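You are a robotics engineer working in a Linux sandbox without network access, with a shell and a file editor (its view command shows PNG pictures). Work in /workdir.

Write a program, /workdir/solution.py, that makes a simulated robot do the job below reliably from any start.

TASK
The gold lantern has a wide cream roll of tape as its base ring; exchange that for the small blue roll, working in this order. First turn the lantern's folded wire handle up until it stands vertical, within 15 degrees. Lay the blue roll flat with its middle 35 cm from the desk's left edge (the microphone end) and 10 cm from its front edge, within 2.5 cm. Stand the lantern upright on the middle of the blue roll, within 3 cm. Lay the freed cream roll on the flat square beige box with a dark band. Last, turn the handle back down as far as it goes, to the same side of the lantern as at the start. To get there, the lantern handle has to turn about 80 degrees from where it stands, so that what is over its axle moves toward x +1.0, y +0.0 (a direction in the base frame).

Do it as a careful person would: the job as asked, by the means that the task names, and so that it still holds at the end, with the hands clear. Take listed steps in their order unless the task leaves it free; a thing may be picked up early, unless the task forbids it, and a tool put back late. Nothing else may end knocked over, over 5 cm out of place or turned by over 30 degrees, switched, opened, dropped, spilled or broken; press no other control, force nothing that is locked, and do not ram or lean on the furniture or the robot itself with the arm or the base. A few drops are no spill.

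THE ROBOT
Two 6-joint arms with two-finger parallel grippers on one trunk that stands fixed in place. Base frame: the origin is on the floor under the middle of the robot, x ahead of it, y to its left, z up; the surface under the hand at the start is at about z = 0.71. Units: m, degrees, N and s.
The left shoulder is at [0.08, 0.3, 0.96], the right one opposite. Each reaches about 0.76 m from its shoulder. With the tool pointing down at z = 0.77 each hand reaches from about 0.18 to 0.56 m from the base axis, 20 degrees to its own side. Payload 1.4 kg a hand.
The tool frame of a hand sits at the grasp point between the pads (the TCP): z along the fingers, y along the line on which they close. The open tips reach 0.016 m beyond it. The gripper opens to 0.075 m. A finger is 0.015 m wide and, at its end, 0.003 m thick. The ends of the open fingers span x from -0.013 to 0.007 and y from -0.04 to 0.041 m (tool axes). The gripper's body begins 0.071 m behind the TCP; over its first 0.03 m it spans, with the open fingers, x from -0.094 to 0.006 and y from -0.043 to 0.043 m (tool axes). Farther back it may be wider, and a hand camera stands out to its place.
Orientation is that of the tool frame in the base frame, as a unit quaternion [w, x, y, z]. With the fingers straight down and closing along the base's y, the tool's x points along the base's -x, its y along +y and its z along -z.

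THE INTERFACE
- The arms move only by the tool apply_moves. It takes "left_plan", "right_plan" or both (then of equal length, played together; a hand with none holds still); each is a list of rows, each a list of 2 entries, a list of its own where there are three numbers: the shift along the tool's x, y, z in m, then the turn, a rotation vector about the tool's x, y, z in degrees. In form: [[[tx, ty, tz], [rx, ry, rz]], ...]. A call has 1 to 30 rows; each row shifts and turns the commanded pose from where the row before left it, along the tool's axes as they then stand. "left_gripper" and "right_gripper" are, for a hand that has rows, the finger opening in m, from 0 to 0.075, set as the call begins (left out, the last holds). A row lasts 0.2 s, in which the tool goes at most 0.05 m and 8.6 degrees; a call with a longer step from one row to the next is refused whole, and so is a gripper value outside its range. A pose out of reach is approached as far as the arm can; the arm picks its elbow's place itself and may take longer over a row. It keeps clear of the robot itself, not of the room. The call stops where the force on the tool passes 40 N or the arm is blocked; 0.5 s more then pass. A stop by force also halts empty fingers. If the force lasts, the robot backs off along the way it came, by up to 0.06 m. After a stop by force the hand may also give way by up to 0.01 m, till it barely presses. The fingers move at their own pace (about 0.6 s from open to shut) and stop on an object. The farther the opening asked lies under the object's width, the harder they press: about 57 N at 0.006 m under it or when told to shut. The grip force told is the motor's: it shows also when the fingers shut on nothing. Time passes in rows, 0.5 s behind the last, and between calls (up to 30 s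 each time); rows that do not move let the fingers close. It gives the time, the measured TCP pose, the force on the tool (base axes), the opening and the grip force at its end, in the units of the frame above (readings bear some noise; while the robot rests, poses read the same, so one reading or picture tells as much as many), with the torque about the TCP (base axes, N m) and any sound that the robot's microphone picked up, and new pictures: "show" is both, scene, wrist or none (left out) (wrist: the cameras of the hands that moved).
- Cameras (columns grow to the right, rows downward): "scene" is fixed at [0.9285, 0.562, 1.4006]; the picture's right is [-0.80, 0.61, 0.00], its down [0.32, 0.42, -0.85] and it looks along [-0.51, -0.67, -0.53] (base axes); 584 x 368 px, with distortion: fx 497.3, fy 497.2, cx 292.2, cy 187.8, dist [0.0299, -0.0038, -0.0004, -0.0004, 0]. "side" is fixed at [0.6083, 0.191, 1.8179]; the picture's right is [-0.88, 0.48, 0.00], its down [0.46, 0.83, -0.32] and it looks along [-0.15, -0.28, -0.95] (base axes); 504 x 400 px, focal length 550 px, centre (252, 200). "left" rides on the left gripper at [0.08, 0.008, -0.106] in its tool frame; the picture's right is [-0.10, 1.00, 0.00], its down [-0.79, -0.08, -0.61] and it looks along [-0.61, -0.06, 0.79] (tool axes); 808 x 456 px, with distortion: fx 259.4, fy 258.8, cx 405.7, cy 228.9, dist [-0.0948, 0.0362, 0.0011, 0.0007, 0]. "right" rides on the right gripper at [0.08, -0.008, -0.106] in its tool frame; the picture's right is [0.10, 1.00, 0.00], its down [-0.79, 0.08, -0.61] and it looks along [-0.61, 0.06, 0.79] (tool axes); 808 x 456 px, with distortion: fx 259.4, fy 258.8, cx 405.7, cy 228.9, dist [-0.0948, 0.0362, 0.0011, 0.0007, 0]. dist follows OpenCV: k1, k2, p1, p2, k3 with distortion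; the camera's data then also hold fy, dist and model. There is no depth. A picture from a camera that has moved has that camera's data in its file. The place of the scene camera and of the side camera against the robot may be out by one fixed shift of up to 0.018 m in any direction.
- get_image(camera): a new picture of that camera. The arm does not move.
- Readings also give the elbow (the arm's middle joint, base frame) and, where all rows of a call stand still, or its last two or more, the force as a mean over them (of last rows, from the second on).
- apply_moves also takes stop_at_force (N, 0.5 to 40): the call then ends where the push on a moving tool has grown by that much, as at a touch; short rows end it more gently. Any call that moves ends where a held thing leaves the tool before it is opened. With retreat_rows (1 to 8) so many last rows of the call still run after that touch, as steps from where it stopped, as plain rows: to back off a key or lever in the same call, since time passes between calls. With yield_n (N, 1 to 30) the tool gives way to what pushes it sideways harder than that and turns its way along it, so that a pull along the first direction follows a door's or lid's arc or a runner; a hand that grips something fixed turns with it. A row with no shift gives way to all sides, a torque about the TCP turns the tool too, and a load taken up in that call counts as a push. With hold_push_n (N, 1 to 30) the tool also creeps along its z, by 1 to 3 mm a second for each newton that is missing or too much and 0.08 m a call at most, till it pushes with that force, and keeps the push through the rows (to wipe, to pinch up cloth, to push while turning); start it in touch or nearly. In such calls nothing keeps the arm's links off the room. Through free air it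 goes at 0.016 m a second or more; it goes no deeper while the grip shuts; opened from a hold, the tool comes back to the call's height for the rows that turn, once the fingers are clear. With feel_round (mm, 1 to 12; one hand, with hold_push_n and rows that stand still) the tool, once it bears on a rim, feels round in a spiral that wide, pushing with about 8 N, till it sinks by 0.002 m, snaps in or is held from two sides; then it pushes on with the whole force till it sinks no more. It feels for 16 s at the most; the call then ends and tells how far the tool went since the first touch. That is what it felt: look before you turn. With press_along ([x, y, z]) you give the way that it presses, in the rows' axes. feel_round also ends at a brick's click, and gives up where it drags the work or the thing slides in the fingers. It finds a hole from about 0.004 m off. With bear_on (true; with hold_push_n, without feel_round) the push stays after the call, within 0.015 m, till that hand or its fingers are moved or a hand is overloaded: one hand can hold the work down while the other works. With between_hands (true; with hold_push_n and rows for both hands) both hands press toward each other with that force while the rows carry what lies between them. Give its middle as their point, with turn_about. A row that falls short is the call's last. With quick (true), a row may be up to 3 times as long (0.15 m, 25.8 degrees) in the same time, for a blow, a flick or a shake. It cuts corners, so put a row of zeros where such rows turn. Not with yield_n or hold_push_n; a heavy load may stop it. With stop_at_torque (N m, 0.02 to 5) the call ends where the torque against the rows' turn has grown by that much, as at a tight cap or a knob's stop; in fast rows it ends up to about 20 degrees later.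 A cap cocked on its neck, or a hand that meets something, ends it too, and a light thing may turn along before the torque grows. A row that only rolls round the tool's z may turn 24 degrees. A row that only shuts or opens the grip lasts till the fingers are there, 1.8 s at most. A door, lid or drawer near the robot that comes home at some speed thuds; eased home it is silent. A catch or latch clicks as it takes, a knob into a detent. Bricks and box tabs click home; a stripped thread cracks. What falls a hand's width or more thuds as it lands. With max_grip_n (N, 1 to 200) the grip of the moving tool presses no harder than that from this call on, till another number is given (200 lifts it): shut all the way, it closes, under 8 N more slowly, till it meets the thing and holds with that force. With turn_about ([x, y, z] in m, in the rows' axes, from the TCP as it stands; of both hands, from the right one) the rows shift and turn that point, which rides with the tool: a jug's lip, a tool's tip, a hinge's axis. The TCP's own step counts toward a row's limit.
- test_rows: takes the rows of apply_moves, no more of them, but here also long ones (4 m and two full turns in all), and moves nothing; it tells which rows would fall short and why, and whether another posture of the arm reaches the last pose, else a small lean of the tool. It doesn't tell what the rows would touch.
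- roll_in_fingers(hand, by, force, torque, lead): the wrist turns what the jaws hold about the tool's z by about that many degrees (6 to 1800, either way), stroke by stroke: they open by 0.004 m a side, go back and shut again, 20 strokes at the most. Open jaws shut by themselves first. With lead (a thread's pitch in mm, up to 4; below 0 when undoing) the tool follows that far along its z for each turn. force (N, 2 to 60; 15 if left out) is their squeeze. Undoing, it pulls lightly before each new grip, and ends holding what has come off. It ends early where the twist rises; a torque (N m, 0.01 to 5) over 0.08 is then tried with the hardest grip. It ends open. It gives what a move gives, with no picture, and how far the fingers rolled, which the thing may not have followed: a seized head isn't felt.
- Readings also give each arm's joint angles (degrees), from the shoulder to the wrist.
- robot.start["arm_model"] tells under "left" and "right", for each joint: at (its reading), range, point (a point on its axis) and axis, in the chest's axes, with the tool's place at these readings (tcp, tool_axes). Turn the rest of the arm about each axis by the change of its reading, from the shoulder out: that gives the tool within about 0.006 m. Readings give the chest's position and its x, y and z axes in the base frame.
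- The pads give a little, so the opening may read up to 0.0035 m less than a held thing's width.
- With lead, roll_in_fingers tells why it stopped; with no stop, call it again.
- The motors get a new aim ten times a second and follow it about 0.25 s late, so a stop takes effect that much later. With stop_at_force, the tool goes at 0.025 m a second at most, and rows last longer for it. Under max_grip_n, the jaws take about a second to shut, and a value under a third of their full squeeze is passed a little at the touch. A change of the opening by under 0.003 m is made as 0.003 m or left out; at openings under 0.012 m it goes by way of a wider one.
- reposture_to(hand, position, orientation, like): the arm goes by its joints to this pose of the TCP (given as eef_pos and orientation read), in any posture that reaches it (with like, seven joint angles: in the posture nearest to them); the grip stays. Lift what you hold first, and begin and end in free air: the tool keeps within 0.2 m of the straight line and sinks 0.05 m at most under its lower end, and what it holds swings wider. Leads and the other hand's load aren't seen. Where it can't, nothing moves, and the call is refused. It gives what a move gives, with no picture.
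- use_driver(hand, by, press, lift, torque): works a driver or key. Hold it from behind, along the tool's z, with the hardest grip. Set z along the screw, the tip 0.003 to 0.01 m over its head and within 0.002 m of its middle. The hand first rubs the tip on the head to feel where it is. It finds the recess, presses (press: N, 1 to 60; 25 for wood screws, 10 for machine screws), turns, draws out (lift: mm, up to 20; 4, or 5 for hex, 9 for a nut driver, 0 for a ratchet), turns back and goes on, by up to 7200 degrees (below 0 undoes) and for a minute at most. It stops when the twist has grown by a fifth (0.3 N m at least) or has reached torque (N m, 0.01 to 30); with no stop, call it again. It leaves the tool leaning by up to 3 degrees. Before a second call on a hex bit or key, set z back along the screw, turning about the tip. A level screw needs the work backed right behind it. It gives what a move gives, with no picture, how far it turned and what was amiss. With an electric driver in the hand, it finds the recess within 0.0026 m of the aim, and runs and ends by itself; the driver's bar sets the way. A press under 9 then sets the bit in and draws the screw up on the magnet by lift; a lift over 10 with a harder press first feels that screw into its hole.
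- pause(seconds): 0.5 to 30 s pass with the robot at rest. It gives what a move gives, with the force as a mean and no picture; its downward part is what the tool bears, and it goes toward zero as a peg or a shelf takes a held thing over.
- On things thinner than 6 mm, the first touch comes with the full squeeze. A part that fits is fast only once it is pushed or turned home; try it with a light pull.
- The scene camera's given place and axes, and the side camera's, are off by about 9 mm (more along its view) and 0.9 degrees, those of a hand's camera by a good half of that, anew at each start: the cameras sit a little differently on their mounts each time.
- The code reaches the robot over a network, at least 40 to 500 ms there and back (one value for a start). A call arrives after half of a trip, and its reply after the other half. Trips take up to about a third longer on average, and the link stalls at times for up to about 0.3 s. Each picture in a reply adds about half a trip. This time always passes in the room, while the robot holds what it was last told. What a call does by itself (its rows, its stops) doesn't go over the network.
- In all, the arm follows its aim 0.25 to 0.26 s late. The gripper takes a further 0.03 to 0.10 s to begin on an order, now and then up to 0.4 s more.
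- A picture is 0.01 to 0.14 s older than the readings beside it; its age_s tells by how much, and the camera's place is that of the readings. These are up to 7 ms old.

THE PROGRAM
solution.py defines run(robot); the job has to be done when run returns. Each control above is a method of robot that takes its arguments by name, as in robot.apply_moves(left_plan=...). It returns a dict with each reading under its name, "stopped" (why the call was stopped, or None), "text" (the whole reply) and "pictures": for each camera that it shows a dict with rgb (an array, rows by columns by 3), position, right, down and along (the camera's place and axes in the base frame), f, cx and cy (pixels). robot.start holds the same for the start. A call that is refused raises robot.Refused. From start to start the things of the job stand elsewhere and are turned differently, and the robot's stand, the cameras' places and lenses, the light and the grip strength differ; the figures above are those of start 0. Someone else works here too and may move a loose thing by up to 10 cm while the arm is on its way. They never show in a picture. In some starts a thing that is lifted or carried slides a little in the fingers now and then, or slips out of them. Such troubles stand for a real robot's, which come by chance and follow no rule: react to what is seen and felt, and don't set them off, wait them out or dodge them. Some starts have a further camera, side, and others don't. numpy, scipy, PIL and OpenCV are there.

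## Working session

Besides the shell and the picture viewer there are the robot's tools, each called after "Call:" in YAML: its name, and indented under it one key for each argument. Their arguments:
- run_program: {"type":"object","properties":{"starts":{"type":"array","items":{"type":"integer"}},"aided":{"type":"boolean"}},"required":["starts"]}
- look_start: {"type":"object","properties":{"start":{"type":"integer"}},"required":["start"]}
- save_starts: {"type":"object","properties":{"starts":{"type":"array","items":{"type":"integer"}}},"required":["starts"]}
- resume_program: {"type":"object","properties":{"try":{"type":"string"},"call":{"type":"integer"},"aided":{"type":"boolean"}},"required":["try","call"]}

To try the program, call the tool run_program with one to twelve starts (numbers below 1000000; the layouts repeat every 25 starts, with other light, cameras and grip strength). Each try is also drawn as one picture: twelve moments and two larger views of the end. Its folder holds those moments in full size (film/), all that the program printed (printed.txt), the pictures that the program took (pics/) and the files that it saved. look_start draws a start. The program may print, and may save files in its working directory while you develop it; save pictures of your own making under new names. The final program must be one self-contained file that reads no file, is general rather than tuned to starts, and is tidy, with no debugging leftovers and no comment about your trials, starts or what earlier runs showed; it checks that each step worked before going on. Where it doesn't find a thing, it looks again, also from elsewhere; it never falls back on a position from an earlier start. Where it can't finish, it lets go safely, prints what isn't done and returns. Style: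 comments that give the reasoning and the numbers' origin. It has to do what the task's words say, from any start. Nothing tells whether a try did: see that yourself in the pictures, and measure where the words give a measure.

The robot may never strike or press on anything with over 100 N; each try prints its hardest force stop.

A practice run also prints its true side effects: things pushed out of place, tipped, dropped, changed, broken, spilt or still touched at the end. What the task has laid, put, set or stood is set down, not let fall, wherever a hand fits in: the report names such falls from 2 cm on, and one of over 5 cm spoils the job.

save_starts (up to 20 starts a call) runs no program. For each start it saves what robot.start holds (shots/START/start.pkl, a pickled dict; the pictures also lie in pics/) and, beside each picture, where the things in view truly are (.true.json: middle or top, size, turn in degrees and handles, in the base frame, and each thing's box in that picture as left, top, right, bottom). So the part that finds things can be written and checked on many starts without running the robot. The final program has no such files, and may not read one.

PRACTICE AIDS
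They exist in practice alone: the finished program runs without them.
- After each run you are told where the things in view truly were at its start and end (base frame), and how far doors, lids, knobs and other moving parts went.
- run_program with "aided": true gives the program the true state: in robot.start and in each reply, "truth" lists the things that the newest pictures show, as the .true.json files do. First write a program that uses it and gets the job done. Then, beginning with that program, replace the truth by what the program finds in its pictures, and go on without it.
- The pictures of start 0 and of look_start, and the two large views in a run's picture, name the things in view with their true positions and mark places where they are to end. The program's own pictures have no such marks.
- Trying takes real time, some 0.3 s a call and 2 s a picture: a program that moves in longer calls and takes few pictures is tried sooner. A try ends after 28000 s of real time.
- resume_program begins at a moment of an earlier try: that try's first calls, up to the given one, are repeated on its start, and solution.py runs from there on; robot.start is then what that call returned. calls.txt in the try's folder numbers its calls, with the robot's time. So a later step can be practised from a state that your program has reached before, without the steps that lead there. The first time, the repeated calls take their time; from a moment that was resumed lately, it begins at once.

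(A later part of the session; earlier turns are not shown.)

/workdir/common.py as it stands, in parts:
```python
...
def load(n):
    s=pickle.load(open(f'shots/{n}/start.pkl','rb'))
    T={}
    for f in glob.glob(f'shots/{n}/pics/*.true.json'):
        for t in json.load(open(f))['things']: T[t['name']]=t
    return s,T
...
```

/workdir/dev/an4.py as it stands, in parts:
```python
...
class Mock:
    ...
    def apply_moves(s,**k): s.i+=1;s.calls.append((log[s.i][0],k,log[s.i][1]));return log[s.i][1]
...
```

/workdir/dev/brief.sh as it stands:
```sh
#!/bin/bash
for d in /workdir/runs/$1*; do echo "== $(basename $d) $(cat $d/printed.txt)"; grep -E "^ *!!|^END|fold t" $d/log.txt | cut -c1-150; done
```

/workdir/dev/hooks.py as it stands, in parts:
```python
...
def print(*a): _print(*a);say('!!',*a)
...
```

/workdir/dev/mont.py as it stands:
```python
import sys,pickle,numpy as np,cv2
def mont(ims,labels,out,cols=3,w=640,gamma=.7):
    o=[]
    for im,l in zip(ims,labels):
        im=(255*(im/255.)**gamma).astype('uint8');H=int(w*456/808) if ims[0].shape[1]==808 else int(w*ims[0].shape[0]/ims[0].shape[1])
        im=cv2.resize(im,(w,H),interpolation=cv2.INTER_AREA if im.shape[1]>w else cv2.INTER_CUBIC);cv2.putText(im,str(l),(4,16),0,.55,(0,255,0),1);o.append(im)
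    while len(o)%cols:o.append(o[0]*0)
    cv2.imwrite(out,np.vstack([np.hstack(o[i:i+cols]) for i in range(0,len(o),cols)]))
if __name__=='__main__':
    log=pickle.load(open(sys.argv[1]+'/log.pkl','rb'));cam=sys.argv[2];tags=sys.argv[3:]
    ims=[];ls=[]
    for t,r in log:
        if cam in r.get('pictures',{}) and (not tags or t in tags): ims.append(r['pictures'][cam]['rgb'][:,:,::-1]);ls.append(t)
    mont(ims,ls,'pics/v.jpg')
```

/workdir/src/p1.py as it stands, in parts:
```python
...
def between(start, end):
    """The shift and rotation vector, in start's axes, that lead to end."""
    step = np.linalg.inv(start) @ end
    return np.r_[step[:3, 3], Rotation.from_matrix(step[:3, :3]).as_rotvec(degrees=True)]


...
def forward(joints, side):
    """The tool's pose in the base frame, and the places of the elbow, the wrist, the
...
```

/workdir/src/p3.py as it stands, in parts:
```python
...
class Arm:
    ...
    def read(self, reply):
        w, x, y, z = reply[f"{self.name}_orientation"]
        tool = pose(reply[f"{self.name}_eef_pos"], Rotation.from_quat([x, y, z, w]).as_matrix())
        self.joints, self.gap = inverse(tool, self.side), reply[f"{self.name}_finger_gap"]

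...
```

```bash
cd /workdir; cp dev/final_v3.py solution.py; dev/brief.sh 035 | cut -c1-200; for s in 237 238 239; do echo "== $s"; awk '/>move_roll blue/{p=1} />find lantern/{p=0} p' runs/035_start$s/log.txt | grep -E "pic|down|spot|grip 0 " | cut -c1-170; done; echo == 240; awk '/>move_roll blue/{p=1} />find cream/{p=0} p' runs/035_start240/log.txt | cut -c1-190
```

```text
== 035_start237 
  !! moved masking tape [0 0 -4] call 108
  fold t 1 h 80.0 miss [0 2 0] [ 0.1 -0.2  0.1]
END bl[100 77 0] cr[255 -383 17] bo[254 -386 3] la[102 76 19] yaw18 h80.0 left_edge 0.42300000000000004 calls 134 pics 28 cpu 27
== 035_start238 
  !! moved insulating tape [-4 -68 1] call 33
  !! moved insulating tape [0 -10 -1] call 34
  fold t 3 h 80.0 miss [0 3 0] [-0.5  0.1 -0.1]
  !! moved table lantern [4 2 -2] call 142
END bl[101 77 0] cr[249 -227 17] bo[247 -229 3] la[101 78 19] yaw21 h80.0 left_edge 0.42100000000000004 calls 147 pics 31 cpu 27
== 035_start239 
  fold t 1 h 80.0 miss [1 2 0] [-0.6 -0.1 -0.5]
END bl[99 78 0] cr[211 -378 17] bo[212 -379 3] la[96 79 19] yaw19 h80.0 left_edge 0.42500000000000004 calls 140 pics 28 cpu 28
== 035_start240 
  !! 42 stopped in row 18 (right hand): the held thing left the tool; the commanded pose is now the measured one []
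  !! 117 stopped in row 3 (right hand): the arm was blocked; the commanded pose is now the measured one []
  fold t 2 h 80.0 miss [1 0 -1] [-0.3 -0.1 -0.3]
END bl[97 77 0] cr[260 -128 17] bo[256 -129 3] la[93 67 19] yaw21 h80.0 left_edge 0.42300000000000004 calls 174 pics 35 cpu 31
== 237
  pic8 r mat 44 jump[0 0 -1][-0.2  0.   0.1] tcp[36 -397 88] q[-22.  14. 145. -15. -13. -11.]
  spot blue True 0.49 sup 0.21 [42 -392 3] err[2 8 0]
  pic9 r mat 46 jump[0 -1 1][-0.1  0.1  0.1] tcp[38 -393 52] q[-20.  23. 147. -26. -12. -11.]
  spot blue True 0.53 sup 0.31 [41 -394 3] err[1 6 0]
  grip 0 gap 0.0592 bl[42 -400 4] cr[108 -128 3] bo[254 -386 3] la[109 -128 28] yaw0 h0.6
  pic10 r mat 42 jump[7 -6 -2][ 0.8  0.3 -1.1] tcp[97 65 58] q[ 43.  49.  92.   2. -10.  -8.]
  down [55 59 61 39 37 34 29 24 22 22] goal [16] bl[100 77 1] cr[108 -128 3] bo[254 -386 3] la[109 -128 28] yaw0 h0.6
  pic11 r mat 47 jump[-6 -1 0][-1.1  0.9  1. ] tcp[32 70 167] q[50. 51. 56. 63. 11. 55.]
  spot blue True 0.83 sup 0.30 [106 82 0] err[6 5 0]
== 238
  pic8 r mat 55 jump[-4 2 -1][-0.   0.1 -0.1] tcp[136 -277 93] q[ -4.  34. 109.  17. -32. -45.]
  spot blue True 0.66 sup 0.28 [134 -278 3] err[-1 2 0]
  pic9 r mat 49 jump[-1 0 0][-0.1  0.1  0. ] tcp[133 -281 55] q[ -5.  39. 110.  10. -33. -45.]
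  spot blue False 0.11 sup 0.49 
  pic10 r mat 81 jump[2 -3 1][-0.  -0.   0.1] tcp[60 -285 165] q[  2.  20. 105.  44.  -1.   5.]
  spot blue True 0.75 sup 0.25 [132 -356 3] err[1 2 0]
  pic11 r mat 37 jump[-1 0 -2][-0.3 -0.1  0. ] tcp[126 -354 88] q[ -9.  29. 122.  -5.  -7.  -4.]
  spot blue True 0.62 sup 0.31 [130 -356 3] err[-1 2 0]
  pic12 r mat 34 jump[0 0 1][ 0.2  0.1 -0.1] tcp[126 -357 56] q[ -9.  34. 124. -13.  -7.  -5.]
  spot blue True 0.61 sup 0.45 [128 -354 3] err[-3 4 0]
  grip 0 gap 0.0592 bl[135 -359 4]t1 cr[108 -128 3] bo[247 -229 3] la[108 -128 28] yaw0 h1.5
  pic13 r mat 46 jump[3 -3 -1][ 0.5  0.1 -0.3] tcp[95 69 60] q[ 41.  52.  87.   8. -14. -12.]
  down [54 58 61 40 37 35 29 24 22 21] goal [16] bl[101 76 1] cr[108 -128 3] bo[247 -229 3] la[108 -128 28] yaw0 h1.5
  pic14 r mat 35 jump[-2 0 0][-0.4  0.4  0.6] tcp[29 69 166] q[48. 53. 53. 68.  9. 50.]
  spot blue True 0.84 sup 0.17 [105 81 0] err[4 4 0]
== 239
  pic8 r mat 42 jump[2 -1 0][-0.4 -0.   0.2] tcp[48 -343 86] q[ -8.  11. 148. -20.  -3.  -8.]
  spot blue True 0.56 sup 0.25 [56 -339 3] err[1 6 0]
  pic9 r mat 39 jump[0 0 1][-0.4  0.1  0. ] tcp[54 -340 58] q[ -7.  20. 150. -30.  -2.  -7.]
  spot blue True 0.56 sup 0.37 [56 -340 3] err[1 5 0]
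  grip 0 gap 0.0593 bl[55 -348 4] cr[108 -128 3] bo[212 -379 3] la[108 -128 28] yaw0 h0.6
  pic10 r mat 48 jump[8 -4 -2][ 0.6  0.2 -0.6] tcp[95 66 57] q[ 44.  49.  93.  -2.  -8. -14.]
  down [20 56 61 40 39 32 26 23 21 21] goal [16] bl[99 78 1] cr[108 -128 3] bo[212 -379 3] la[108 -128 28] yaw0 h0.6
  pic11 r mat 45 jump[-4 -3 -3][-0.   0.1  0.6] tcp[29 69 169] q[51. 51. 56. 62. 13. 49.]
  spot blue True 0.83 sup 0.31 [105 82 0] err[6 4 0]
== 240
>move_roll blue #31 t71.2
  fingers 4 [8 -3 -10] [ 0.6 -0.1 -0.2]
  route to [67 -387 89] room [110 54 54] dev [0] cpu 0.0
  pic8 r mat 23 jump[0 0 2][ 0.1 -0.   0. ] tcp[68 -388 87] q[-20.  13. 144. -20. -14. -13.]
  spot blue True 0.58 sup 0.36 [71 -385 3] err[1 6 0]
  move [67 -385 54] miss [1 2 1 2 2] 
  pic9 r mat 21 jump[1 0 -1][-0.1 -0.2  0.1] tcp[66 -386 54] q[-20.  21. 146. -29. -14. -13.]
  spot blue True 0.59 sup 0.42 [70 -384 3] err[0 7 0]
  move [65 -384 31] miss [3 3 2] 
  move [65 -384 19] miss [2] 
  grip 0 gap 0.0605 bl[70 -390 4] cr[108 -128 3] bo[255 -129 3] la[109 -128 28] yaw0 h1.3
  move [64 -383 58] miss [4] 
  route to [96 69 58] room [65 13 16] dev [87] cpu 1.9
  !! 42 stopped in row 18 (right hand): the held thing left the tool; the commanded pose is now the measured one []
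  grip 0.075 gap 0.075 bl[91 -323 3] cr[108 -128 3] bo[255 -129 3] la[109 -128 28] yaw0 h1.3
= None bl[91 -323 3] cr[108 -128 3] bo[255 -129 3] la[109 -128 28] yaw0 h1.3
>find blue #44 t99.8
  route to [6 -305 198] room [46 46 109] dev [0] cpu 0.0
  pic10 r mat 121 jump[1 -5 2][-0.   0.  -0.1] tcp[3 -309 199] q[ -3.  -3. 122.  41.  -3.  -0.]
  spot blue True 0.73 sup 0.33 [92 -321 3] err[1 2 0]
>move_roll blue #46 t102.7
  fingers 7 [8 -3 -10] [ 0.5 -0.2 -0.2]
  route to [87 -321 89] room [114 54 54] dev [0] cpu 0.0
  pic11 r mat 26 jump[0 0 0][-0.1 -0.1  0. ] tcp[89 -321 86] q[ -5.  14. 143. -21.  -5.  -1.]
  spot blue True 0.64 sup 0.37 [92 -321 3] err[1 2 0]
  move [88 -321 54] miss [4 4 4 2 3] 
  pic12 r mat 24 jump[1 0 0][-0.1  0.1  0.1] tcp[89 -321 57] q[ -5.  21. 145. -32.  -5.  -1.]
  spot blue True 0.58 sup 0.42 [92 -319 3] err[1 4 0]
  move [87 -319 31] miss [7 3 5] 
  move [87 -319 19] miss [4 4 4] 
  grip 0 gap 0.0595 bl[96 -322 4]t1 cr[108 -128 3] bo[255 -129 3] la[109 -128 28] yaw0 h1.3
  move [91 -320 58] miss [5 2] 
  route to [96 69 58] room [68 13 16] dev [105] cpu 2.0
  pic13 r mat 44 jump[6 -2 -4][ 0.7  0.3 -0.8] tcp[95 66 60] q[ 44.  45.  98.  -8. -12. -10.]
  move [96 69 40] miss [5 2] 
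  down [53 57 61 40 35 32 28 28 27 26] goal [16] bl[100 79 1]t1 cr[108 -128 3] bo[255 -129 3] la[109 -128 28] yaw0 h1.3
  grip 0.075 gap 0.0749 bl[100 79 0] cr[108 -128 3] bo[255 -129 3] la[109 -128 28] yaw0 h1.3
= None bl[100 79 0] cr[108 -128 3] bo[255 -129 3] la[109 -128 28] yaw0 h1.3
>find blue #74 t159.3
  route to [26 70 162] room [18 18 41] dev [0] cpu 0.0
  pic14 r mat 47 jump[-4 -3 -1][-0.5  0.6  0.8] tcp[29 68 168] q[52. 45. 66. 54. 10. 54.]
  spot blue True 0.82 sup 0.35 [106 84 0] err[6 5 0]
>move_roll blue #76 t162.9
  fingers 10 [8 -2 -10] [ 0.5 -0.2 -0.1]
  route to [105 80 86] room [43 21 21] dev [0] cpu 0.0
  pic15 r mat 16 jump[0 0 0][-0.1 -0.1 -0. ] tcp[103 81 82] q[ 44.  46.  90.   2. -19. -18.]
  spot blue True 0.44 sup 0.31 [105 79 0] err[5 0 0]
  move [103 75 51] miss [4 4 5 4 1] 
  pic16 r mat 19 jump[-2 1 1][ 0.1  0.1 -0.2] tcp[104 78 52] q[ 43.  49.  93.  -4. -19. -19.]
  spot blue True 0.72 sup 0.35 [104 82 0] err[4 3 0]
  move [103 78 28] miss [2] 
  move [103 78 16] miss [3] 
  grip 0 gap 0.0607 bl[100 80 1] cr[108 -128 3] bo[255 -129 3] la[109 -128 28] yaw0 h1.3
  move [102 79 60] miss [10 1] 
  route to [96 69 58] room [13 13 16] dev [0] cpu 0.0
  pic17 r mat 44 jump[3 -2 -1][ 0.3  0.2 -0.6] tcp[97 66 54] q[ 44.  46.  98.  -8. -12.  -9.]
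  move [96 69 40] miss [3 2] 
  down [61 55 41 36 32 26 22 20 17 17] goal [16] bl[95 74 1] cr[108 -128 3] bo[255 -129 3] la[109 -128 28] yaw0 h1.3
  grip 0.075 gap 0.0744 bl[95 74 0] cr[108 -128 3] bo[255 -129 3] la[109 -128 28] yaw0 h1.3
= None bl[95 74 0] cr[108 -128 3] bo[255 -129 3] la[109 -128 28] yaw0 h1.3
>find blue #98 t200.7
  route to [26 70 162] room [16 16 41] dev [0] cpu 0.0
  pic18 r mat 65 jump[-6 -1 1][ 0.1 -0.2  0.3] tcp[33 71 166] q[52. 45. 63. 56. 10. 54.]
  spot blue True 0.84 sup 0.16 [100 77 0] err[5 3 0]
>find lantern #100 t204.3
  route to [20 -162 264] room [38 38 79] dev [0] cpu 0.0
  pic19 r mat 74 jump[-2 2 -4][-0.4 -0.3 -0.3] tcp[19 -158 265] q[27.  6. 99. 55. -3. -0.]
  lantern [110 -128 26] err[2 1 -2] tilt 0.6 yaw -0.2 h 0.5 sup [0.31 0.71 0.22] 0.77/0.66 true t0 y0 h1.3
spot blue True 0.83 sup 0.26 [98 75 0] err[3 1 0]
>move_lantern #102 t208.2
  fingers 14 [8 -2 -10] [ 0.5 -0.2 -0.1]
  route to [64 -123 235] room [78 32 32] dev [0] cpu 0.0
  pic20 r mat 18 jump[0 -2 -2][0.2 0.3 0.1] tcp[63 -122 230] q[ 39.  -6. 161. -46.  36. 108.]
  lantern [113 -128 26] err[4 0 -2] tilt 0.6 yaw -1.6 h 0.7 sup [0.6  0.23 0.23] 0.83/0.66 true t0 y0 h1.3
  move [94 -122 226] miss [4 4 4 3 2] 
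  pic21 r mat 16 jump[0 -1 0][ 0.1  0.1 -0.1] tcp[95 -122 225] q[ 35.   2. 156. -50.  33. 106.]
  lantern [113 -129 26] err[4 -1 -2] tilt 0.5 yaw -1.7 h 1.0 sup [0.54 0.26 0.26] 0.83/0.66 true t0 y0 h1.3
  move [116 -124 218] miss [1] 
  grip 0 gap 0.006 bl[95 74 0] cr[108 -128 3] bo[255 -129 3] la[113 -133 30]t3 yaw6 h2.3
  move [116 -124 234] miss [6 3] 
  route to [98 55 233] room [35 35 43] dev [0] cpu 0.0
  pic22 r mat 12 jump[2 -1 0][0.  0.1 0.4] tcp[101 62 238] q[ 49.  20. 130. -45.  26. 104.]
  lantern [107 52 49] err[5 4 5] tilt 2.8 yaw 28.5 h 2.1 sup [0.47 0.42 0.3 ] 0.83/0.66 true t3 y28 h2.4
  move [100 74 223] miss [9 4 3] 
  pic23 r mat 3 jump[-1 0 0][ 0.2 -0.1  0. ] tcp[101 75 225] q[ 54.  24. 125. -39.  38. 113.]
  lantern [98 73 36] err[4 4 5] tilt 0.5 yaw 19.2 h 2.0 sup [0.56 0.44 0.3 ] 0.83/0.66 true t1 y19 h2.4
  !! 117 stopped in row 3 (right hand): the arm was blocked; the commanded pose is now the measured one []
  move [99 74 220] miss [9] STOPPED
  down [226 217 238 237 239 226 225 212 211 211] goal [208] bl[97 77 1] cr[108 -128 3] bo[255 -129 3] la[92 67 19] yaw21 h1.5
  grip 0.045 gap 0.0449 bl[97 77 0] cr[108 -128 3] bo[255 -129 3] la[93 67 19] yaw21 h1.6
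= None bl[97 77 0] cr[108 -128 3] bo[255 -129 3] la[93 67 19] yaw21 h1.6
>find lantern #122 t252.6
  route to [7 32 261] room [10 10 46] dev [0] cpu 0.0
  pic24 r mat 82 jump[-3 1 3][-0.3  0.1 -0.2] tcp[8 31 262] q[52. 31. 66. 63.  4. 23.]
  lantern [97 69 19] err[4 1 0] tilt 0.8 yaw 24.6 h -0.5 sup [0.48 0.89 0.23] 0.79/0.74 true t0 y21 h1.6
```

```bash
cd /workdir; grep -l "arm was blocked" runs/0[1-3]*/log.txt; echo; grep -h "arm was blocked" runs/01[3-9]*/log.txt runs/0[23]*/log.txt | cut -c1-120; echo; awk '/>move_lantern/{p=1} />find cream/{p=0} p' runs/032_start40/log.txt | grep -v -E "^  lantern|fingers" | cut -c1-170; cat dev/blk.py
```

```text
runs/010_start8/log.txt
runs/030_start40/log.txt
runs/032_start40/log.txt
runs/035_start240/log.txt

  !! 79 stopped in row 2 (right hand): the arm was blocked; the commanded pose is now the measured one []
  !! 90 stopped in row 17 (right hand): the arm was blocked; the commanded pose is now the measured one []
  !! 117 stopped in row 3 (right hand): the arm was blocked; the commanded pose is now the measured one []

>move_lantern #62 t107.7
  route to [65 -125 237] room [77 33 33] dev [0] cpu 0.0
  pic13 r mat 20 jump[0 0 -1][ 0.1  0.4 -0.1] tcp[64 -124 234] q[ 37.  -8. 162. -46.  33. 106.]
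  move [98 -122 227] miss [4 2 3 3 1] 
  pic14 r mat 18 jump[0 -1 0][ 0.1  0.1 -0. ] tcp[100 -122 227] q[ 35.   3. 156. -52.  33. 105.]
  move [116 -124 220] miss [2] 
  grip 0 gap 0.0064 bl[100 76 0] cr[108 -128 3] bo[255 -129 3] la[110 -131 29]t2 yaw5 h0.8
  !! 71 stopped in row 2 (right hand): the force on the tool changed by as much as was asked; the commanded pose now lies on the row's line, as far along as the tool got 
  !! faked 2 bl[100 76 0] cr[108 -128 3] bo[255 -129 3] la[105 -138 30]t3 yaw6 h0.1
  move [115 -122 234] miss [7 13] STOPPED
  grip 0.045 gap 0.0452 bl[100 76 0] cr[108 -128 3] bo[255 -129 3] la[105 -141 28] yaw6 h0.3
= None bl[100 76 0] cr[108 -128 3] bo[255 -129 3] la[105 -141 28] yaw6 h0.3
>find lantern #74 t128.5
  route to [10 -176 272] room [31 31 89] dev [0] cpu 0.0
  pic15 r mat 72 jump[-1 3 2][ 0.3 -0.4  0.5] tcp[5 -175 273] q[ 25.   0. 103.  56.  -3.  -2.]
spot blue True 0.73 sup 0.40 [98 78 0] err[-2 2 0]
>move_lantern #76 t133.8
  route to [64 -137 233] room [95 31 31] dev [0] cpu 0.0
  pic16 r mat 21 jump[0 0 -1][ 0.   0.4 -0.1] tcp[65 -137 231] q[ 32.  -7. 165. -54.  24. 101.]
  move [93 -136 225] miss [7 5 3 3 1] 
  pic17 r mat 18 jump[0 0 0][ 0.1  0.1 -0.1] tcp[93 -135 224] q[ 28.   0. 159. -55.  21. 101.]
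  move [119 -135 218] miss [2 1] 
  grip 0 gap 0.006 bl[100 76 0] cr[108 -128 3] bo[255 -129 3] la[109 -145 29]t2 yaw15 h0.1
  move [119 -136 232] miss [8 4 2] 
  route to [105 61 233] room [48 43 44] dev [0] cpu 0.0
  pic18 r mat 7 jump[-2 -1 -1][ 0.4 -0.1  0.1] tcp[108 63 238] q[ 49.  22. 128. -46.  27. 103.]
  !! 90 stopped in row 17 (right hand): the arm was blocked; the commanded pose is now the measured one []
  move [106 79 223] miss [8 10] STOPPED
  pic19 r mat 12 jump[-1 0 1][-0.   0.2 -0. ] tcp[107 79 213] q[ 55.  28. 121. -36.  42. 113.]
  move [113 82 219] miss [1] 
  down [230 239 213 219 220 218 214 214 213 213] goal [207] bl[100 76 1] cr[108 -128 3] bo[255 -129 3] la[94 76 19] yaw20 h-1.5
  grip 0.045 gap 0.0448 bl[100 76 0] cr[108 -128 3] bo[255 -129 3] la[94 76 19] yaw20 h-1.4
= None bl[100 76 0] cr[108 -128 3] bo[255 -129 3] la[94 76 19] yaw20 h-1.4
>find lantern #101 t176.9
  route to [7 35 261] room [3 3 46] dev [15] cpu 1.6
  pic20 r mat 83 jump[0 2 3][-0.7  0.6 -0.1] tcp[5 31 256] q[51. 32. 66. 63.  3. 24.]
from H import *
L=pickle.load(open('runs/030_start40/log.pkl','rb'))
for m in L['moves']:
    if 68<=m[5]<=90: print(m[5],m[4],'w',m[3],'aim',m[1].round(1),'q',m[2].round(1),'d',(m[2]-m[1]).round(1),'dist',round(np.linalg.norm(between(forward(m[1],-1)[0],forward(m[2],-1)[0])[:3])*1e3),np.round(np.linalg.norm(between(forward(m[1],-1)[0],forward(m[2],-1)[0])[3:]),1))
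print('largest aim-measured distances in other runs')
for d in sorted(glob.glob('runs/0[123]*/log.pkl'))[-40:]:
    L=pickle.load(open(d,'rb'))
    if not isinstance(L,dict): continue
    b=np.array([[np.linalg.norm(x[:3])*1e3,np.linalg.norm(x[3:]),abs(m[2]-m[1]).max()] for m in L['moves'] for x in [between(forward(m[1],-1)[0],forward(m[2],-1)[0])]])
    print(d.split('/')[1],b.max(0).round(1),sum(not m[4] for m in L['moves']))
```

```bash
cd /workdir/dev; cat > blk2.py <<'E'
from H import *
for run in ('030_start40','032_start40','035_start240'):
    L=pickle.load(open(f'runs/{run}/log.pkl','rb'));print(run)
    for m in L['moves']:
        if m[3] or not m[4]:
            A,Q=forward(m[1],-1)[0],forward(m[2],-1)[0]
            print(' ',m[5],m[4],'w',round(float(m[3]),1),'q',m[2].round(1),'d',(m[2]-m[1]).round(1),'off',((Q-A)[:3,3]*1e3).round(),round(np.linalg.norm((Q-A)[:3,3])*1e3),np.round(np.linalg.norm(between(A,Q)[3:]),1))
print('largest aim-measured distances')
for d in sorted(glob.glob('runs/01[4-9]*/log.pkl')+glob.glob('runs/0[23]*/log.pkl')):
    L=pickle.load(open(d,'rb'))
    if not isinstance(L,dict): continue
    b=np.array([[np.linalg.norm(x[:3])*1e3,np.linalg.norm(x[3:]),abs(m[2]-m[1]).max()] for m in L['moves'] if m[3] for x in [between(forward(m[1],-1)[0],forward(m[2],-1)[0])]])
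    if len(b): print(d.split('/')[1],b.max(0).round(0),sum(not m[4] for m in L['moves']),end=' | ')
E
python3 blk2.py; cd ..; head -5 runs/034_start240/pics/131_right.json | cut -c1-300; ls runs/034_start240
```

```text
030_start40
  71 True w 4.5 q [ 31.6   6.9 149.2 -50.8  32.2 105.6] d [ 0.3  2.8  2.3  4.3 -0.4 -0.2] off [ -9.  -2. -54.] 55 9.5
  72 True w 4.5 q [ 31.9   6.7 150.4 -50.6  32.8 106. ] d [ 0.3  2.4  1.3  5.2 -0.2 -0.3] off [ -8.  -1. -48.] 48 9.1
  73 True w 4.5 q [ 48.1  22.6 128.  -46.8  25.7 103.1] d [0.4 1.4 2.6 4.9 0.5 0.4] off [ -9.  -7. -52.] 53 8.7
  75 True w 4.5 q [ 53.5  27.1 120.9 -39.8  39.4 110.5] d [ 0.1  1.5  2.2  4.9 -0.6 -0.2] off [ -8.  -6. -50.] 51 8.9
  76 True w 4.5 q [ 53.8  27.  121.8 -40.1  39.6 110.4] d [ 0.4  1.7  0.9  6.3 -0.1  0.5] off [ -7.  -3. -46.] 47 8.6
  78 True w 4.5 q [ 53.6  27.2 122.6 -41.5  39.5 110.2] d [ 0.3  1.3  1.1  6.2 -0.1  0.3] off [ -7.  -4. -44.] 44 8.4
  79 False w 4.5 q [ 53.7  28.1 123.  -41.1  39.3 110.5] d [ 0.1  1.9  3.9  3.3 -0.8 -0.8] off [-13. -11. -59.] 61 9.7
  112 True w 4.5 q [ 65.8  29.2 114.3 -24.6  49.3 -63.2] d [ 0.2  4.   5.   6.4 -2.9  2.3] off [-13. -14. -81.] 83 14.0
  113 True w 4.5 q [ 65.9  28.4 114.3 -25.5  49.4 -63.8] d [ 0.1  4.   4.2  7.9 -3.3  2.5] off [-11. -10. -80.] 81 14.6
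  114 True w 4.5 q [ 66.   28.1 114.2 -25.   49.8 -63.6] d [ 0.1  3.8  3.4  9.4 -3.4  2.9] off [-10.  -9. -77.] 78 14.8
  115 True w 4.5 q [ 59.4  28.  117.9 -34.1  35.8 -72.7] d [ 0.6  2.6  4.4  7.5 -1.3  1.5] off [-17. -12. -75.] 78 13.8
  117 True w 4.5 q [ 59.5  31.4 115.6 -36.6  32.8 -76.8] d [ 0.4  2.5  5.6  6.7 -1.6  1.4] off [-17. -15. -82.] 85 14.2
  118 True w 4.5 q [ 59.5  31.3 114.9 -36.2  33.1 -76.9] d [ 0.3  4.1  5.3  7.3 -2.   1.2] off [-15. -12. -96.] 98 16.2
  119 True w 4.5 q [ 59.6  30.4 114.8 -36.4  33.2 -76.7] d [ 0.2  4.3  4.8  7.7 -2.2  1.2] off [-13.  -9. -97.] 98 16.4
  121 True w 4.5 q [ 59.6  30.6 115.3 -37.5  33.2 -76.6] d [ 0.3  3.3  4.3  7.6 -1.8  1.3] off [-13.  -9. -83.] 85 14.6
  122 True w 4.5 q [ 59.5  30.8 115.9 -38.1  33.  -76.6] d [ 0.2  2.4  4.7  7.5 -1.7  1.4] off [-14. -12. -78.] 80 14.0
  123 True w 4.5 q [ 59.7  32.1 116.  -39.2  32.9 -76.6] d [ 0.3  2.3  5.2  7.1 -1.9  1.4] off [-16. -13. -79.] 82 14.0
  124 True w 4.5 q [ 59.6  33.4 116.1 -40.4  33.  -76.7] d [ 0.4  2.4  5.2  7.1 -2.   1.4] off [-17. -14. -79.] 82 14.0
  125 True w 4.5 q [ 59.6  34.6 116.4 -41.9  32.9 -76.6] d [ 0.3  2.4  5.   6.8 -2.   1.5] off [-16. -14. -77.] 80 13.7
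  126 True w 4.5 q [ 59.7  35.2 116.7 -43.9  33.1 -76.8] d [ 0.4  1.8  5.1  6.1 -1.8  1.4] off [-17. -14. -69.] 73 12.5
  127 True w 4.5 q [ 59.6  35.6 116.7 -44.7  33.4 -76.9] d [ 0.4  1.6  5.5  5.  -1.4  1.2] off [-17. -15. -66.] 70 11.6
032_start40
  70 True w 4.5 q [ 31.3   3.5 151.4 -48.9  28.8 104.4] d [ 0.4  2.2  2.3  5.4 -0.2 -0.2] off [-11.  -2. -54.] 55 9.9
  71 False w 1.1 q [ 31.2   3.9 151.8 -45.8  28.5 104.6] d [ 0.1  0.5  1.9  0.3 -0.2 -0. ] off [ -8.  -3. -18.] 20 2.8
  85 True w 4.5 q [ 26.3   3.1 153.  -52.5  21.  100.3] d [ 0.5  2.1  2.7  4.7  0.1 -1. ] off [-12.  -2. -55.] 56 9.9
  86 True w 4.5 q [ 26.1   3.3 154.  -53.4  20.7 101.2] d [ 0.4  1.2  1.8  5.2  0.1 -0.8] off [-10.  -1. -44.] 45 8.5
  87 True w 4.5 q [ 26.1   4.  154.1 -53.4  20.8 101. ] d [ 0.4  1.2  1.6  5.5  0.1 -0.4] off [-10.  -2. -43.] 44 8.4
  88 True w 4.5 q [ 49.2  21.8 128.4 -45.6  27.1 103.4] d [ 0.3  1.5  2.3  4.8  0.  -0. ] off [ -9.  -6. -51.] 52 8.7
  90 False w 1.7 q [ 55.1  27.7 121.2 -36.2  41.7 113.1] d [ 0.1  0.9  2.3  0.8 -0.4 -0.2] off [ -8.  -6. -27.] 29 4.1
  92 True w 4.5 q [ 54.8  27.4 118.9 -32.5  41.5 114. ] d [ 0.2  2.4  3.8  3.1 -0.8 -1.6] off [-13. -10. -63.] 65 10.5
  93 True w 4.5 q [ 54.8  27.4 118.9 -32.5  41.5 115.2] d [ 0.3  1.5  2.8  4.4 -0.7 -1.1] off [-12.  -8. -52.] 54 9.6
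  94 True w 4.5 q [ 54.8  27.6 119.5 -33.6  41.5 114.7] d [ 0.3  1.4  2.6  4.1 -0.6 -0.9] off [-11.  -8. -48.] 50 8.7
  95 True w 4.5 q [ 54.7  27.9 119.7 -34.   41.5 114.6] d [ 0.3  1.3  2.9  3.7 -0.4 -0.9] off [-12.  -9. -47.] 49 8.5
  96 True w 4.5 q [ 54.7  28.2 119.7 -34.4  41.2 114.6] d [ 0.3  0.9  2.8  3.7 -0.5 -1.1] off [-11.  -9. -44.] 46 8.3
  97 True w 4.5 q [ 54.7  28.5 119.7 -35.   41.3 114.6] d [ 0.2  0.8  2.7  3.1 -0.8 -1.3] off [-11.  -8. -40.] 42 7.6
  98 True w 4.5 q [ 54.7  28.5 119.6 -34.9  41.5 115.3] d [ 0.1  0.6  2.6  2.7 -0.7 -0.8] off [-10.  -8. -35.] 37 6.5
035_start240
  42 False w 0.0 q [ -9.1  22.2 142.3 -20.8 -25.3 -29.9] d [ 0.2  0.2  1.3 -0.7 -0.1  0.2] off [-8.  3. -5.] 10 0.9
  110 True w 4.5 q [ 31.8   3.6 151.  -48.2  30.4 105.3] d [ 0.2  2.9  2.6  4.2 -0.3  0.1] off [-10.  -3. -57.] 58 9.7
  111 True w 4.5 q [ 32.    3.4 151.6 -48.4  30.4 105.3] d [ 0.1  2.5  1.5  5.3 -0.6  0. ] off [ -8.  -2. -50.] 51 9.3
  112 True w 4.5 q [ 49.2  20.1 130.  -44.7  26.4 103.9] d [ 0.   1.7  2.1  4.8 -0.2  0.6] off [ -7.  -7. -50.] 51 8.4
  114 True w 4.5 q [ 53.9  24.3 124.6 -38.6  37.7 113.4] d [ 0.1  1.6  2.7  4.4 -1.  -0.4] off [-10.  -7. -52.] 53 9.0
  115 True w 4.5 q [ 54.   24.3 124.8 -38.7  37.8 113.5] d [ 0.2  1.9  1.3  5.4 -0.6  0.1] off [ -8.  -4. -48.] 48 8.6
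  117 False w 0.5 q [ 53.9  25.1 125.9 -39.3  36.8 112.9] d [ 0.1  0.4  1.6 -0.3 -0.2  0.1] off [ -5.  -4. -13.] 15 1.6
  118 True w 0.5 q [ 53.9  26.5 126.6 -43.7  37.3 112. ] d [ 0.2 -0.3  1.2  0.3 -0.1 -0.2] off [-5. -3. -7.] 9 1.3
  119 True w 0.5 q [ 53.7  26.8 126.7 -44.7  37.2 112.1] d [ 0.1 -0.6  1.2 -0.   0.2 -0.6] off [-3. -4. -3.] 6 1.0
largest aim-measured distances
014_start11 [45.  7.  5.] 0 | 014_start12 [39.  7.  6.] 0 | 014_start14 [52.  9.  6.] 0 | 014_start16 [43.  7.  6.] 0 | 014_start18 [49.  8.  5.] 0 | 014_start19 [53.  8.  6.] 1 | 014_start20 [56. 10.  6.] 0 | 014_start9 [60. 10.  7.] 0 | 015_start0 [60. 10.  6.] 0 | 015_start10 [42.  7.  5.] 0 | 015_start14 [41.  7.  6.] 0 | 015_start22 [61. 10.  6.] 0 | 015_start23 [56.  9.  5.] 0 | 015_start24 [51.  8.  5.] 0 | 016_start28 [34.  6.  5.] 0 | 016_start30 [43.  7.  6.] 0 | 016_start32 [48.  7.  6.] 0 | 016_start36 [46.  7.  5.] 0 | 016_start38 [56. 10.  7.] 0 | 016_start40 [55.  8.  5.] 0 | 016_start42 [54.  8.  6.] 0 | 017_start25 [58. 10.  7.] 0 | 017_start26 [63. 10.  5.] 0 | 017_start27 [56. 10.  6.] 0 | 017_start58 [82. 10.  5.] 0 | 018_start26 [62. 11.  7.] 0 | 018_start29 [62. 10.  6.] 0 | 018_start31 [61. 10.  6.] 0 | 018_start58 [85. 11.  6.] 0 | 019_start34 [62. 10.  7.] 0 | 019_start35 [57.  9.  6.] 0 | 022_start211 [46.  8.  5.] 0 | 024_start223 [52.  8.  5.] 0 | 024_start228 [36.  6.  6.] 0 | 030_start211 [37.  7.  6.] 0 | 030_start223 [56.  9.  6.] 0 | 030_start228 [35.  6.  5.] 0 | 030_start32 [46.  8.  6.] 0 | 030_start40 [98. 16.  9.] 1 | 030_start8 [84. 11.  5.] 0 | 032_start211 [49.  9.  7.] 1 | 032_start223 [57. 10.  6.] 1 | 032_start32 [35.  6.  5.] 1 | 032_start40 [65. 11.  6.] 2 | 032_start8 [84. 11.  6.] 1 | 033_start26 [62. 10.  7.] 0 | 033_start37 [59. 10.  6.] 0 | 033_start45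 [64. 10.  7.] 0 | 033_start8 [89. 12.  6.] 0 | 035_start237 [57. 10.  7.] 0 | 035_start238 [55. 10.  7.] 0 | 035_start239 [39.  7.  6.] 0 | 035_start240 [58. 10.  5.] 2 | {"position": [0.2516, -0.2196, 1.0559], "right": [-0.5493, 0.8356, 0.0024], "down": [0.4354, 0.2838, 0.8543], "along": [0.7133, 0.4702, -0.5198], "f": 259.4, "cx": 405.7, "cy": 228.9, "fy": 258.8, "dist": [-0.0948, 0.0362, 0.0011, 0.0007, 0], "model": "radial", "age_s": 0.033}
calls.txt
film
film.png
pics
printed.txt
solution.py
```

```bash
cd /workdir; cat > solution.py <<'E'
def run(robot):
    s = robot.start
    print(s.get("stopped"), s.get("right_finger_gap"), s.get("right_eef_pos"))
    print([(t["name"], t["centre"], t.get("tilt")) for t in s.get("truth") or [] if "lantern" in t["name"]])
E
```

```text
(no output)
```

Call:
resume_program:
  try: "034_start240"
  call: 99
  aided: true

```text
start 240: the program ran to its end; ended at 203 s after 0 calls; force stops 0; side effects: lantern bail is still touched; picture: runs/036_start240/film.png
truly, at the start (base frame, m): lantern handle middle [0.358, -0.12, 0.787], turned to 80.0 degrees (shut -80.0, open 80.0); insulating tape middle [0.412, -0.383, 0.722], turned 113.0 degrees; desk left side top [0.47, 0.12, 0.71], turned -90.0 degrees; table lantern middle [0.45, -0.12, 0.805], turned -90.0 degrees; masking tape middle [0.45, -0.12, 0.725], turned -90.0 degrees; sealed box of bass strings middle [0.597, -0.121, 0.72], turned -174.0 degrees; microphone mute button middle [0.471, 0.241, 0.893], slid to -0.0 (shut 0.0, open 0.002); microphone middle [0.464, 0.224, 0.86], turned to -0.0 degrees (shut -10.0, open 45.0); microphone arm middle [0.485, 0.346, 0.813], turned to 0.0 degrees (shut -50.0, open 15.0); microphone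 forearm middle [0.556, 0.34, 0.884], turned to -0.0 degrees (shut -40.0, open 60.0); lantern dial middle [0.45, -0.12, 0.876], turned to 120.0 degrees (shut 0.0, open 180.0); felt desk mat middle [0.513, -0.342, 0.711], turned -90.0 degrees; headset middle [0.55, 0.485, 0.801], turned -90.0 degrees; small monitor middle [0.728, -0.318, 0.846], turned to -0.0 degrees (shut 0.0, open 20.0); palm pad middle [0.429, -0.59, 0.72]; thumb ball middle [0.547, -0.569, 0.74], turned to -0.0 degrees (shut 0.0, open 360.0)
truly, at the end (base frame, m): lantern handle middle [0.445, -0.126, 0.866], turned to 0.5 degrees (shut -80.0, open 80.0); insulating tape middle [0.439, 0.081, 0.719], turned 155.0 degrees; desk left side top [0.47, 0.12, 0.71], turned -90.0 degrees; table lantern middle [0.446, -0.128, 0.807], turned -83.0 degrees; masking tape middle [0.45, -0.12, 0.725], turned -90.0 degrees; sealed box of bass strings middle [0.597, -0.121, 0.72], turned -174.0 degrees; lantern dial middle [0.445, -0.125, 0.878], turned to 120.0 degrees (shut 0.0, open 180.0); brown phone middle [0.707, -0.059, 0.828], turned 1.0 degrees; microphone mute button middle [0.471, 0.241, 0.893], slid to -0.0 (shut 0.0, open 0.002); felt desk mat middle [0.513, -0.342, 0.711], turned -90.0 degrees; microphone arm middle [0.485, 0.346, 0.813], turned to 0.0 degrees (shut -50.0, open 15.0); microphone forearm middle [0.556, 0.34, 0.884], turned to -0.0 degrees (shut -40.0, open 60.0); microphone middle [0.464, 0.224, 0.86], turned to -0.0 degrees (shut -10.0, open 45.0); steel tumbler middle [0.661, 0.106, 0.796], turned -90.0 degrees; small monitor middle [0.728, -0.318, 0.846], turned to -0.0 degrees (shut 0.0, open 20.0); headset middle [0.55, 0.485, 0.801], turned -90.0 degrees
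truly, parts that move: lantern handle turns from -80 (shut) to 80 (open) degrees: 80 at the start, 0.5 to 80 on the way, 0.5 at the end; microphone mute button slides from 0 (shut) to 2 (open) mm: -0 at the start, -0 to -0 on the way, -0 at the end; microphone turns from -10 (shut) to 45 (open) degrees: -0 at the start, -0 to -0 on the way, -0 at the end; microphone arm turns from -50 (shut) to 15 (open) degrees: 0 at the start, 0 to 0 on the way, 0 at the end; microphone forearm turns from -40 (shut) to 60 (open) degrees: -0 at the start, -0 to -0 on the way, -0 at the end; lantern dial turns from 0 (shut) to 180 (open) degrees: 120 at the start, 120 to 120 on the way, 120 at the end; small monitor turns from 0 (shut) to 20 (open) degrees: -0 at the start, -0 to -0 on the way, -0 at the end; thumb ball turns from 0 (shut) to 360 (open) degrees: -0 at the start, -0 to -0 on the way, -0 at the end
stopped in row 3 (right hand): the arm was blocked; the commanded pose is now the measured one 0.0062 [0.4418, -0.1164, 0.9528]
[('lantern handle', [0.445, -0.126, 0.866], None), ('table lantern', [0.446, -0.128, 0.807], 3), ('lantern dial', [0.445, -0.125, 0.878], None)]
```

```bash
cd /workdir; cat > solution.py <<'E'
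import numpy as np
from scipy.spatial.transform import Rotation
np.set_printoptions(precision=1,suppress=True,linewidth=200)
def run(robot):
    s = robot.start
    def show(tag,r):
        print(tag,'z',round(r['right_eef_pos'][2]*1e3),'F',np.array(r['right_wrist_force']),'T',r['right_ft_torque'],'q',np.array(r['right_joint angles']),'gap',r['right_finger_gap'],(r.get('stopped') or '')[:60])
    show('start',s)
    w,x,y,z=s['right_orientation'];R=Rotation.from_quat([x,y,z,w]).as_matrix()
    def go(dz,n):
        r=robot.apply_moves(right_plan=[[(R.T@[0,0,dz/n]).tolist(),[0,0,0]]]*n);show(f'{dz*1e3:+.0f}/{n}',r);return r
    for dz,n in [(0,4),(-.002,3),(-.002,3),(-.002,3),(-.002,3),(.002,3),(.002,3),(.002,3),(.002,3),(.004,3),(.004,3),(.004,3),(-.012,4),(.012,4),(-.012,12),(.012,12),(0,10),(-.004,1),(-.004,1),(.008,1)]:
        if go(dz,n)['stopped']: go(.045,5)
E
```

```text
(no output)
```

Call:
resume_program:
  try: "034_start240"
  call: 98

```text
start 240: the program ran to its end; ended at 240 s after 21 calls; force stops 0; side effects: lantern bail is still touched; picture: runs/037_start240/film.png
truly, at the start (base frame, m): lantern handle middle [0.358, -0.12, 0.787], turned to 80.0 degrees (shut -80.0, open 80.0); insulating tape middle [0.412, -0.383, 0.722], turned 113.0 degrees; desk left side top [0.47, 0.12, 0.71], turned -90.0 degrees; table lantern middle [0.45, -0.12, 0.805], turned -90.0 degrees; masking tape middle [0.45, -0.12, 0.725], turned -90.0 degrees; sealed box of bass strings middle [0.597, -0.121, 0.72], turned -174.0 degrees; microphone mute button middle [0.471, 0.241, 0.893], slid to -0.0 (shut 0.0, open 0.002); microphone middle [0.464, 0.224, 0.86], turned to -0.0 degrees (shut -10.0, open 45.0); microphone arm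 middle [0.485, 0.346, 0.813], turned to 0.0 degrees (shut -50.0, open 15.0); microphone forearm middle [0.556, 0.34, 0.884], turned to -0.0 degrees (shut -40.0, open 60.0); lantern dial middle [0.45, -0.12, 0.876], turned to 120.0 degrees (shut 0.0, open 180.0); felt desk mat middle [0.513, -0.342, 0.711], turned -90.0 degrees; headset middle [0.55, 0.485, 0.801], turned -90.0 degrees; small monitor middle [0.728, -0.318, 0.846], turned to -0.0 degrees (shut 0.0, open 20.0); palm pad middle [0.429, -0.59, 0.72]; thumb ball middle [0.547, -0.569, 0.74], turned to -0.0 degrees (shut 0.0, open 360.0)
truly, at the end (base frame, m): lantern handle middle [0.437, -0.131, 0.9], turned to 0.7 degrees (shut -80.0, open 80.0); insulating tape middle [0.439, 0.081, 0.719], turned 155.0 degrees; desk left side top [0.47, 0.12, 0.71], turned -90.0 degrees; table lantern middle [0.436, -0.137, 0.841], turned -82.0 degrees; masking tape middle [0.45, -0.12, 0.725], turned -90.0 degrees; sealed box of bass strings middle [0.597, -0.121, 0.72], turned -174.0 degrees; lantern dial middle [0.439, -0.13, 0.912], turned to 120.0 degrees (shut 0.0, open 180.0); brown phone middle [0.707, -0.059, 0.828], turned 1.0 degrees; microphone mute button middle [0.471, 0.241, 0.893], slid to -0.0 (shut 0.0, open 0.002); microphone arm middle [0.485, 0.346, 0.813], turned to 0.0 degrees (shut -50.0, open 15.0); microphone forearm middle [0.556, 0.34, 0.884], turned to -0.0 degrees (shut -40.0, open 60.0); microphone middle [0.464, 0.224, 0.86], turned to -0.0 degrees (shut -10.0, open 45.0); felt desk mat middle [0.513, -0.342, 0.711], turned -90.0 degrees; steel tumbler middle [0.661, 0.106, 0.796], turned -90.0 degrees; small monitor middle [0.728, -0.318, 0.846], turned to -0.0 degrees (shut 0.0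, open 20.0); headset middle [0.55, 0.485, 0.801], turned -90.0 degrees
truly, parts that move: lantern handle turns from -80 (shut) to 80 (open) degrees: 80 at the start, 0.4 to 80 on the way, 0.7 at the end; microphone mute button slides from 0 (shut) to 2 (open) mm: -0 at the start, -0 to -0 on the way, -0 at the end; microphone turns from -10 (shut) to 45 (open) degrees: -0 at the start, -0 to -0 on the way, -0 at the end; microphone arm turns from -50 (shut) to 15 (open) degrees: 0 at the start, 0 to 0 on the way, 0 at the end; microphone forearm turns from -40 (shut) to 60 (open) degrees: -0 at the start, -0 to -0 on the way, -0 at the end; lantern dial turns from 0 (shut) to 180 (open) degrees: 120 at the start, 120 to 120 on the way, 120 at the end; small monitor turns from 0 (shut) to 20 (open) degrees: -0 at the start, -0 to -0 on the way, -0 at the end; thumb ball turns from 0 (shut) to 360 (open) degrees: -0 at the start, -0 to -0 on the way, -0 at the end
art z 973 F [  1.1   0.6 -11.8] T [0.14, -0.15, -0.04] q [ 31.7   4.1   0.  151.1 -49.7 120.2 104.5] gap 0.0062 
+0/4 z 972 F [ 0.5  0.1 -8.6] T [0.1, -0.11, -0.01] q [ 31.7   4.1   0.  151.1 -49.7 120.2 104.5] gap 0.0062 
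-2/3 z 973 F [ 0.7 -0.7 -5.9] T [0.05, -0.03, 0.02] q [ 31.9   4.1   0.  151.1 -49.8 120.3 104.5] gap 0.0062 
-2/3 z 953 F [ 0.1  1.  -0.9] T [0.06, 0.07, -0.01] q [ 31.8   4.8   0.  151.5 -46.8 120.  104.5] gap 0.0062 stopped in row 3 (right hand): the arm was blocked; the comm
+45/5 z 974 F [ 0.4 -0.3 -8.2] T [0.21, -0.15, -0.04] q [ 31.7  -3.6   0.  148.1 -31.2 119.7 104.3] gap 0.0061 
-2/3 z 974 F [ 0.8 -0.1 -5.1] T [0.11, -0.07, -0.04] q [ 31.7  -3.6   0.  148.1 -31.2 119.7 104.2] gap 0.0061 
-2/3 z 974 F [-1.8 -0.1 -3. ] T [0.09, -0.04, -0.03] q [ 31.8  -3.5   0.  148.1 -31.4 119.7 104.1] gap 0.0061 
+2/3 z 975 F [ 2.  -0.1 -6.3] T [0.17, -0.12, 0.0] q [ 31.8  -3.6   0.  148.1 -31.4 119.7 104.1] gap 0.0061 
+2/3 z 975 F [ 1.9  1.6 -7. ] T [0.19, -0.17, -0.01] q [ 31.8  -3.7   0.  148.  -31.1 119.7 104.1] gap 0.0061 
+2/3 z 975 F [ 1.3  0.1 -7.2] T [0.19, -0.16, -0.01] q [ 31.8  -4.    0.  147.9 -30.4 119.7 104.1] gap 0.0061 
+2/3 z 976 F [ 1.  -0.1 -7.3] T [0.17, -0.17, 0.02] q [ 31.8  -4.4   0.  147.9 -29.9 119.7 104.1] gap 0.0061 
+4/3 z 979 F [ 0.3  0.9 -8.5] T [0.16, -0.13, -0.03] q [ 31.7  -5.1   0.  147.6 -28.9 119.7 104.1] gap 0.0061 
+4/3 z 984 F [ 1.3  0.6 -8.3] T [0.16, -0.16, 0.0] q [ 31.7  -5.8   0.  146.9 -27.5 119.7 104.1] gap 0.0061 
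+4/3 z 988 F [ 0.4 -0.1 -6.9] T [0.15, -0.15, -0.07] q [ 31.7  -6.4   0.  146.2 -26.3 119.7 104.1] gap 0.0061 
-12/4 z 988 F [ 0.5  1.1 -1.1] T [0.06, 0.03, -0.02] q [ 31.6  -5.6   0.  146.6 -28.5 119.7 104. ] gap 0.0061 
+12/4 z 986 F [ 0.6  0.4 -7.9] T [0.14, -0.15, -0.01] q [ 31.7  -6.1   0.  146.3 -26.3 119.7 104. ] gap 0.0061 
-12/12 z 987 F [-1.2 -1.8 -2.4] T [0.08, -0.03, 0.04] q [ 31.8  -5.7   0.  147.  -28.7 119.7 104.1] gap 0.0061 
+12/12 z 988 F [ 0.7  0.5 -8.2] T [0.15, -0.16, -0.02] q [ 31.7  -6.4   0.  146.2 -26.3 119.6 104. ] gap 0.0061 
+0/10 z 988 F [ 0.6  0.  -6.6] T [0.17, -0.18, -0.01] q [ 31.7  -6.4   0.  146.1 -26.3 119.6 104. ] gap 0.0061 
-4/1 z 988 F [ 0.1 -0.5 -3.9] T [0.1, -0.01, 0.02] q [ 31.8  -6.3   0.  146.2 -26.6 119.7 104. ] gap 0.0061 
-4/1 z 991 F [ 0.6  0.1 -1.5] T [0.03, -0.01, -0.02] q [ 31.8  -6.2   0.  146.3 -27.7 119.7 104. ] gap 0.0061 
+8/1 z 987 F [ 1.6  1.4 -9.1] T [0.14, -0.17, -0.06] q [ 31.7  -6.3   0.  146.2 -25.9 119.6 104. ] gap 0.0061
```

```bash
cd /workdir; python3 - <<'E'
s=open('solution.py').read()
i=s.index('    for dz,n in')
s=s[:i]+'''    for dz,n in [(0,10),(0,10),(0,10),(.002,3),(.002,3),(.002,3),(0,10),(-.002,3),(-.002,3),(-.002,3),(-.002,3),(-.002,3),(-.002,3),(-.002,3),(-.002,3),(-.002,3),(-.002,3)]:
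        r=go(dz,n)
        if r['stopped']: print(r['text']);break
'''
open('solution.py','w').write(s)
E
```

```text
(no output)
```

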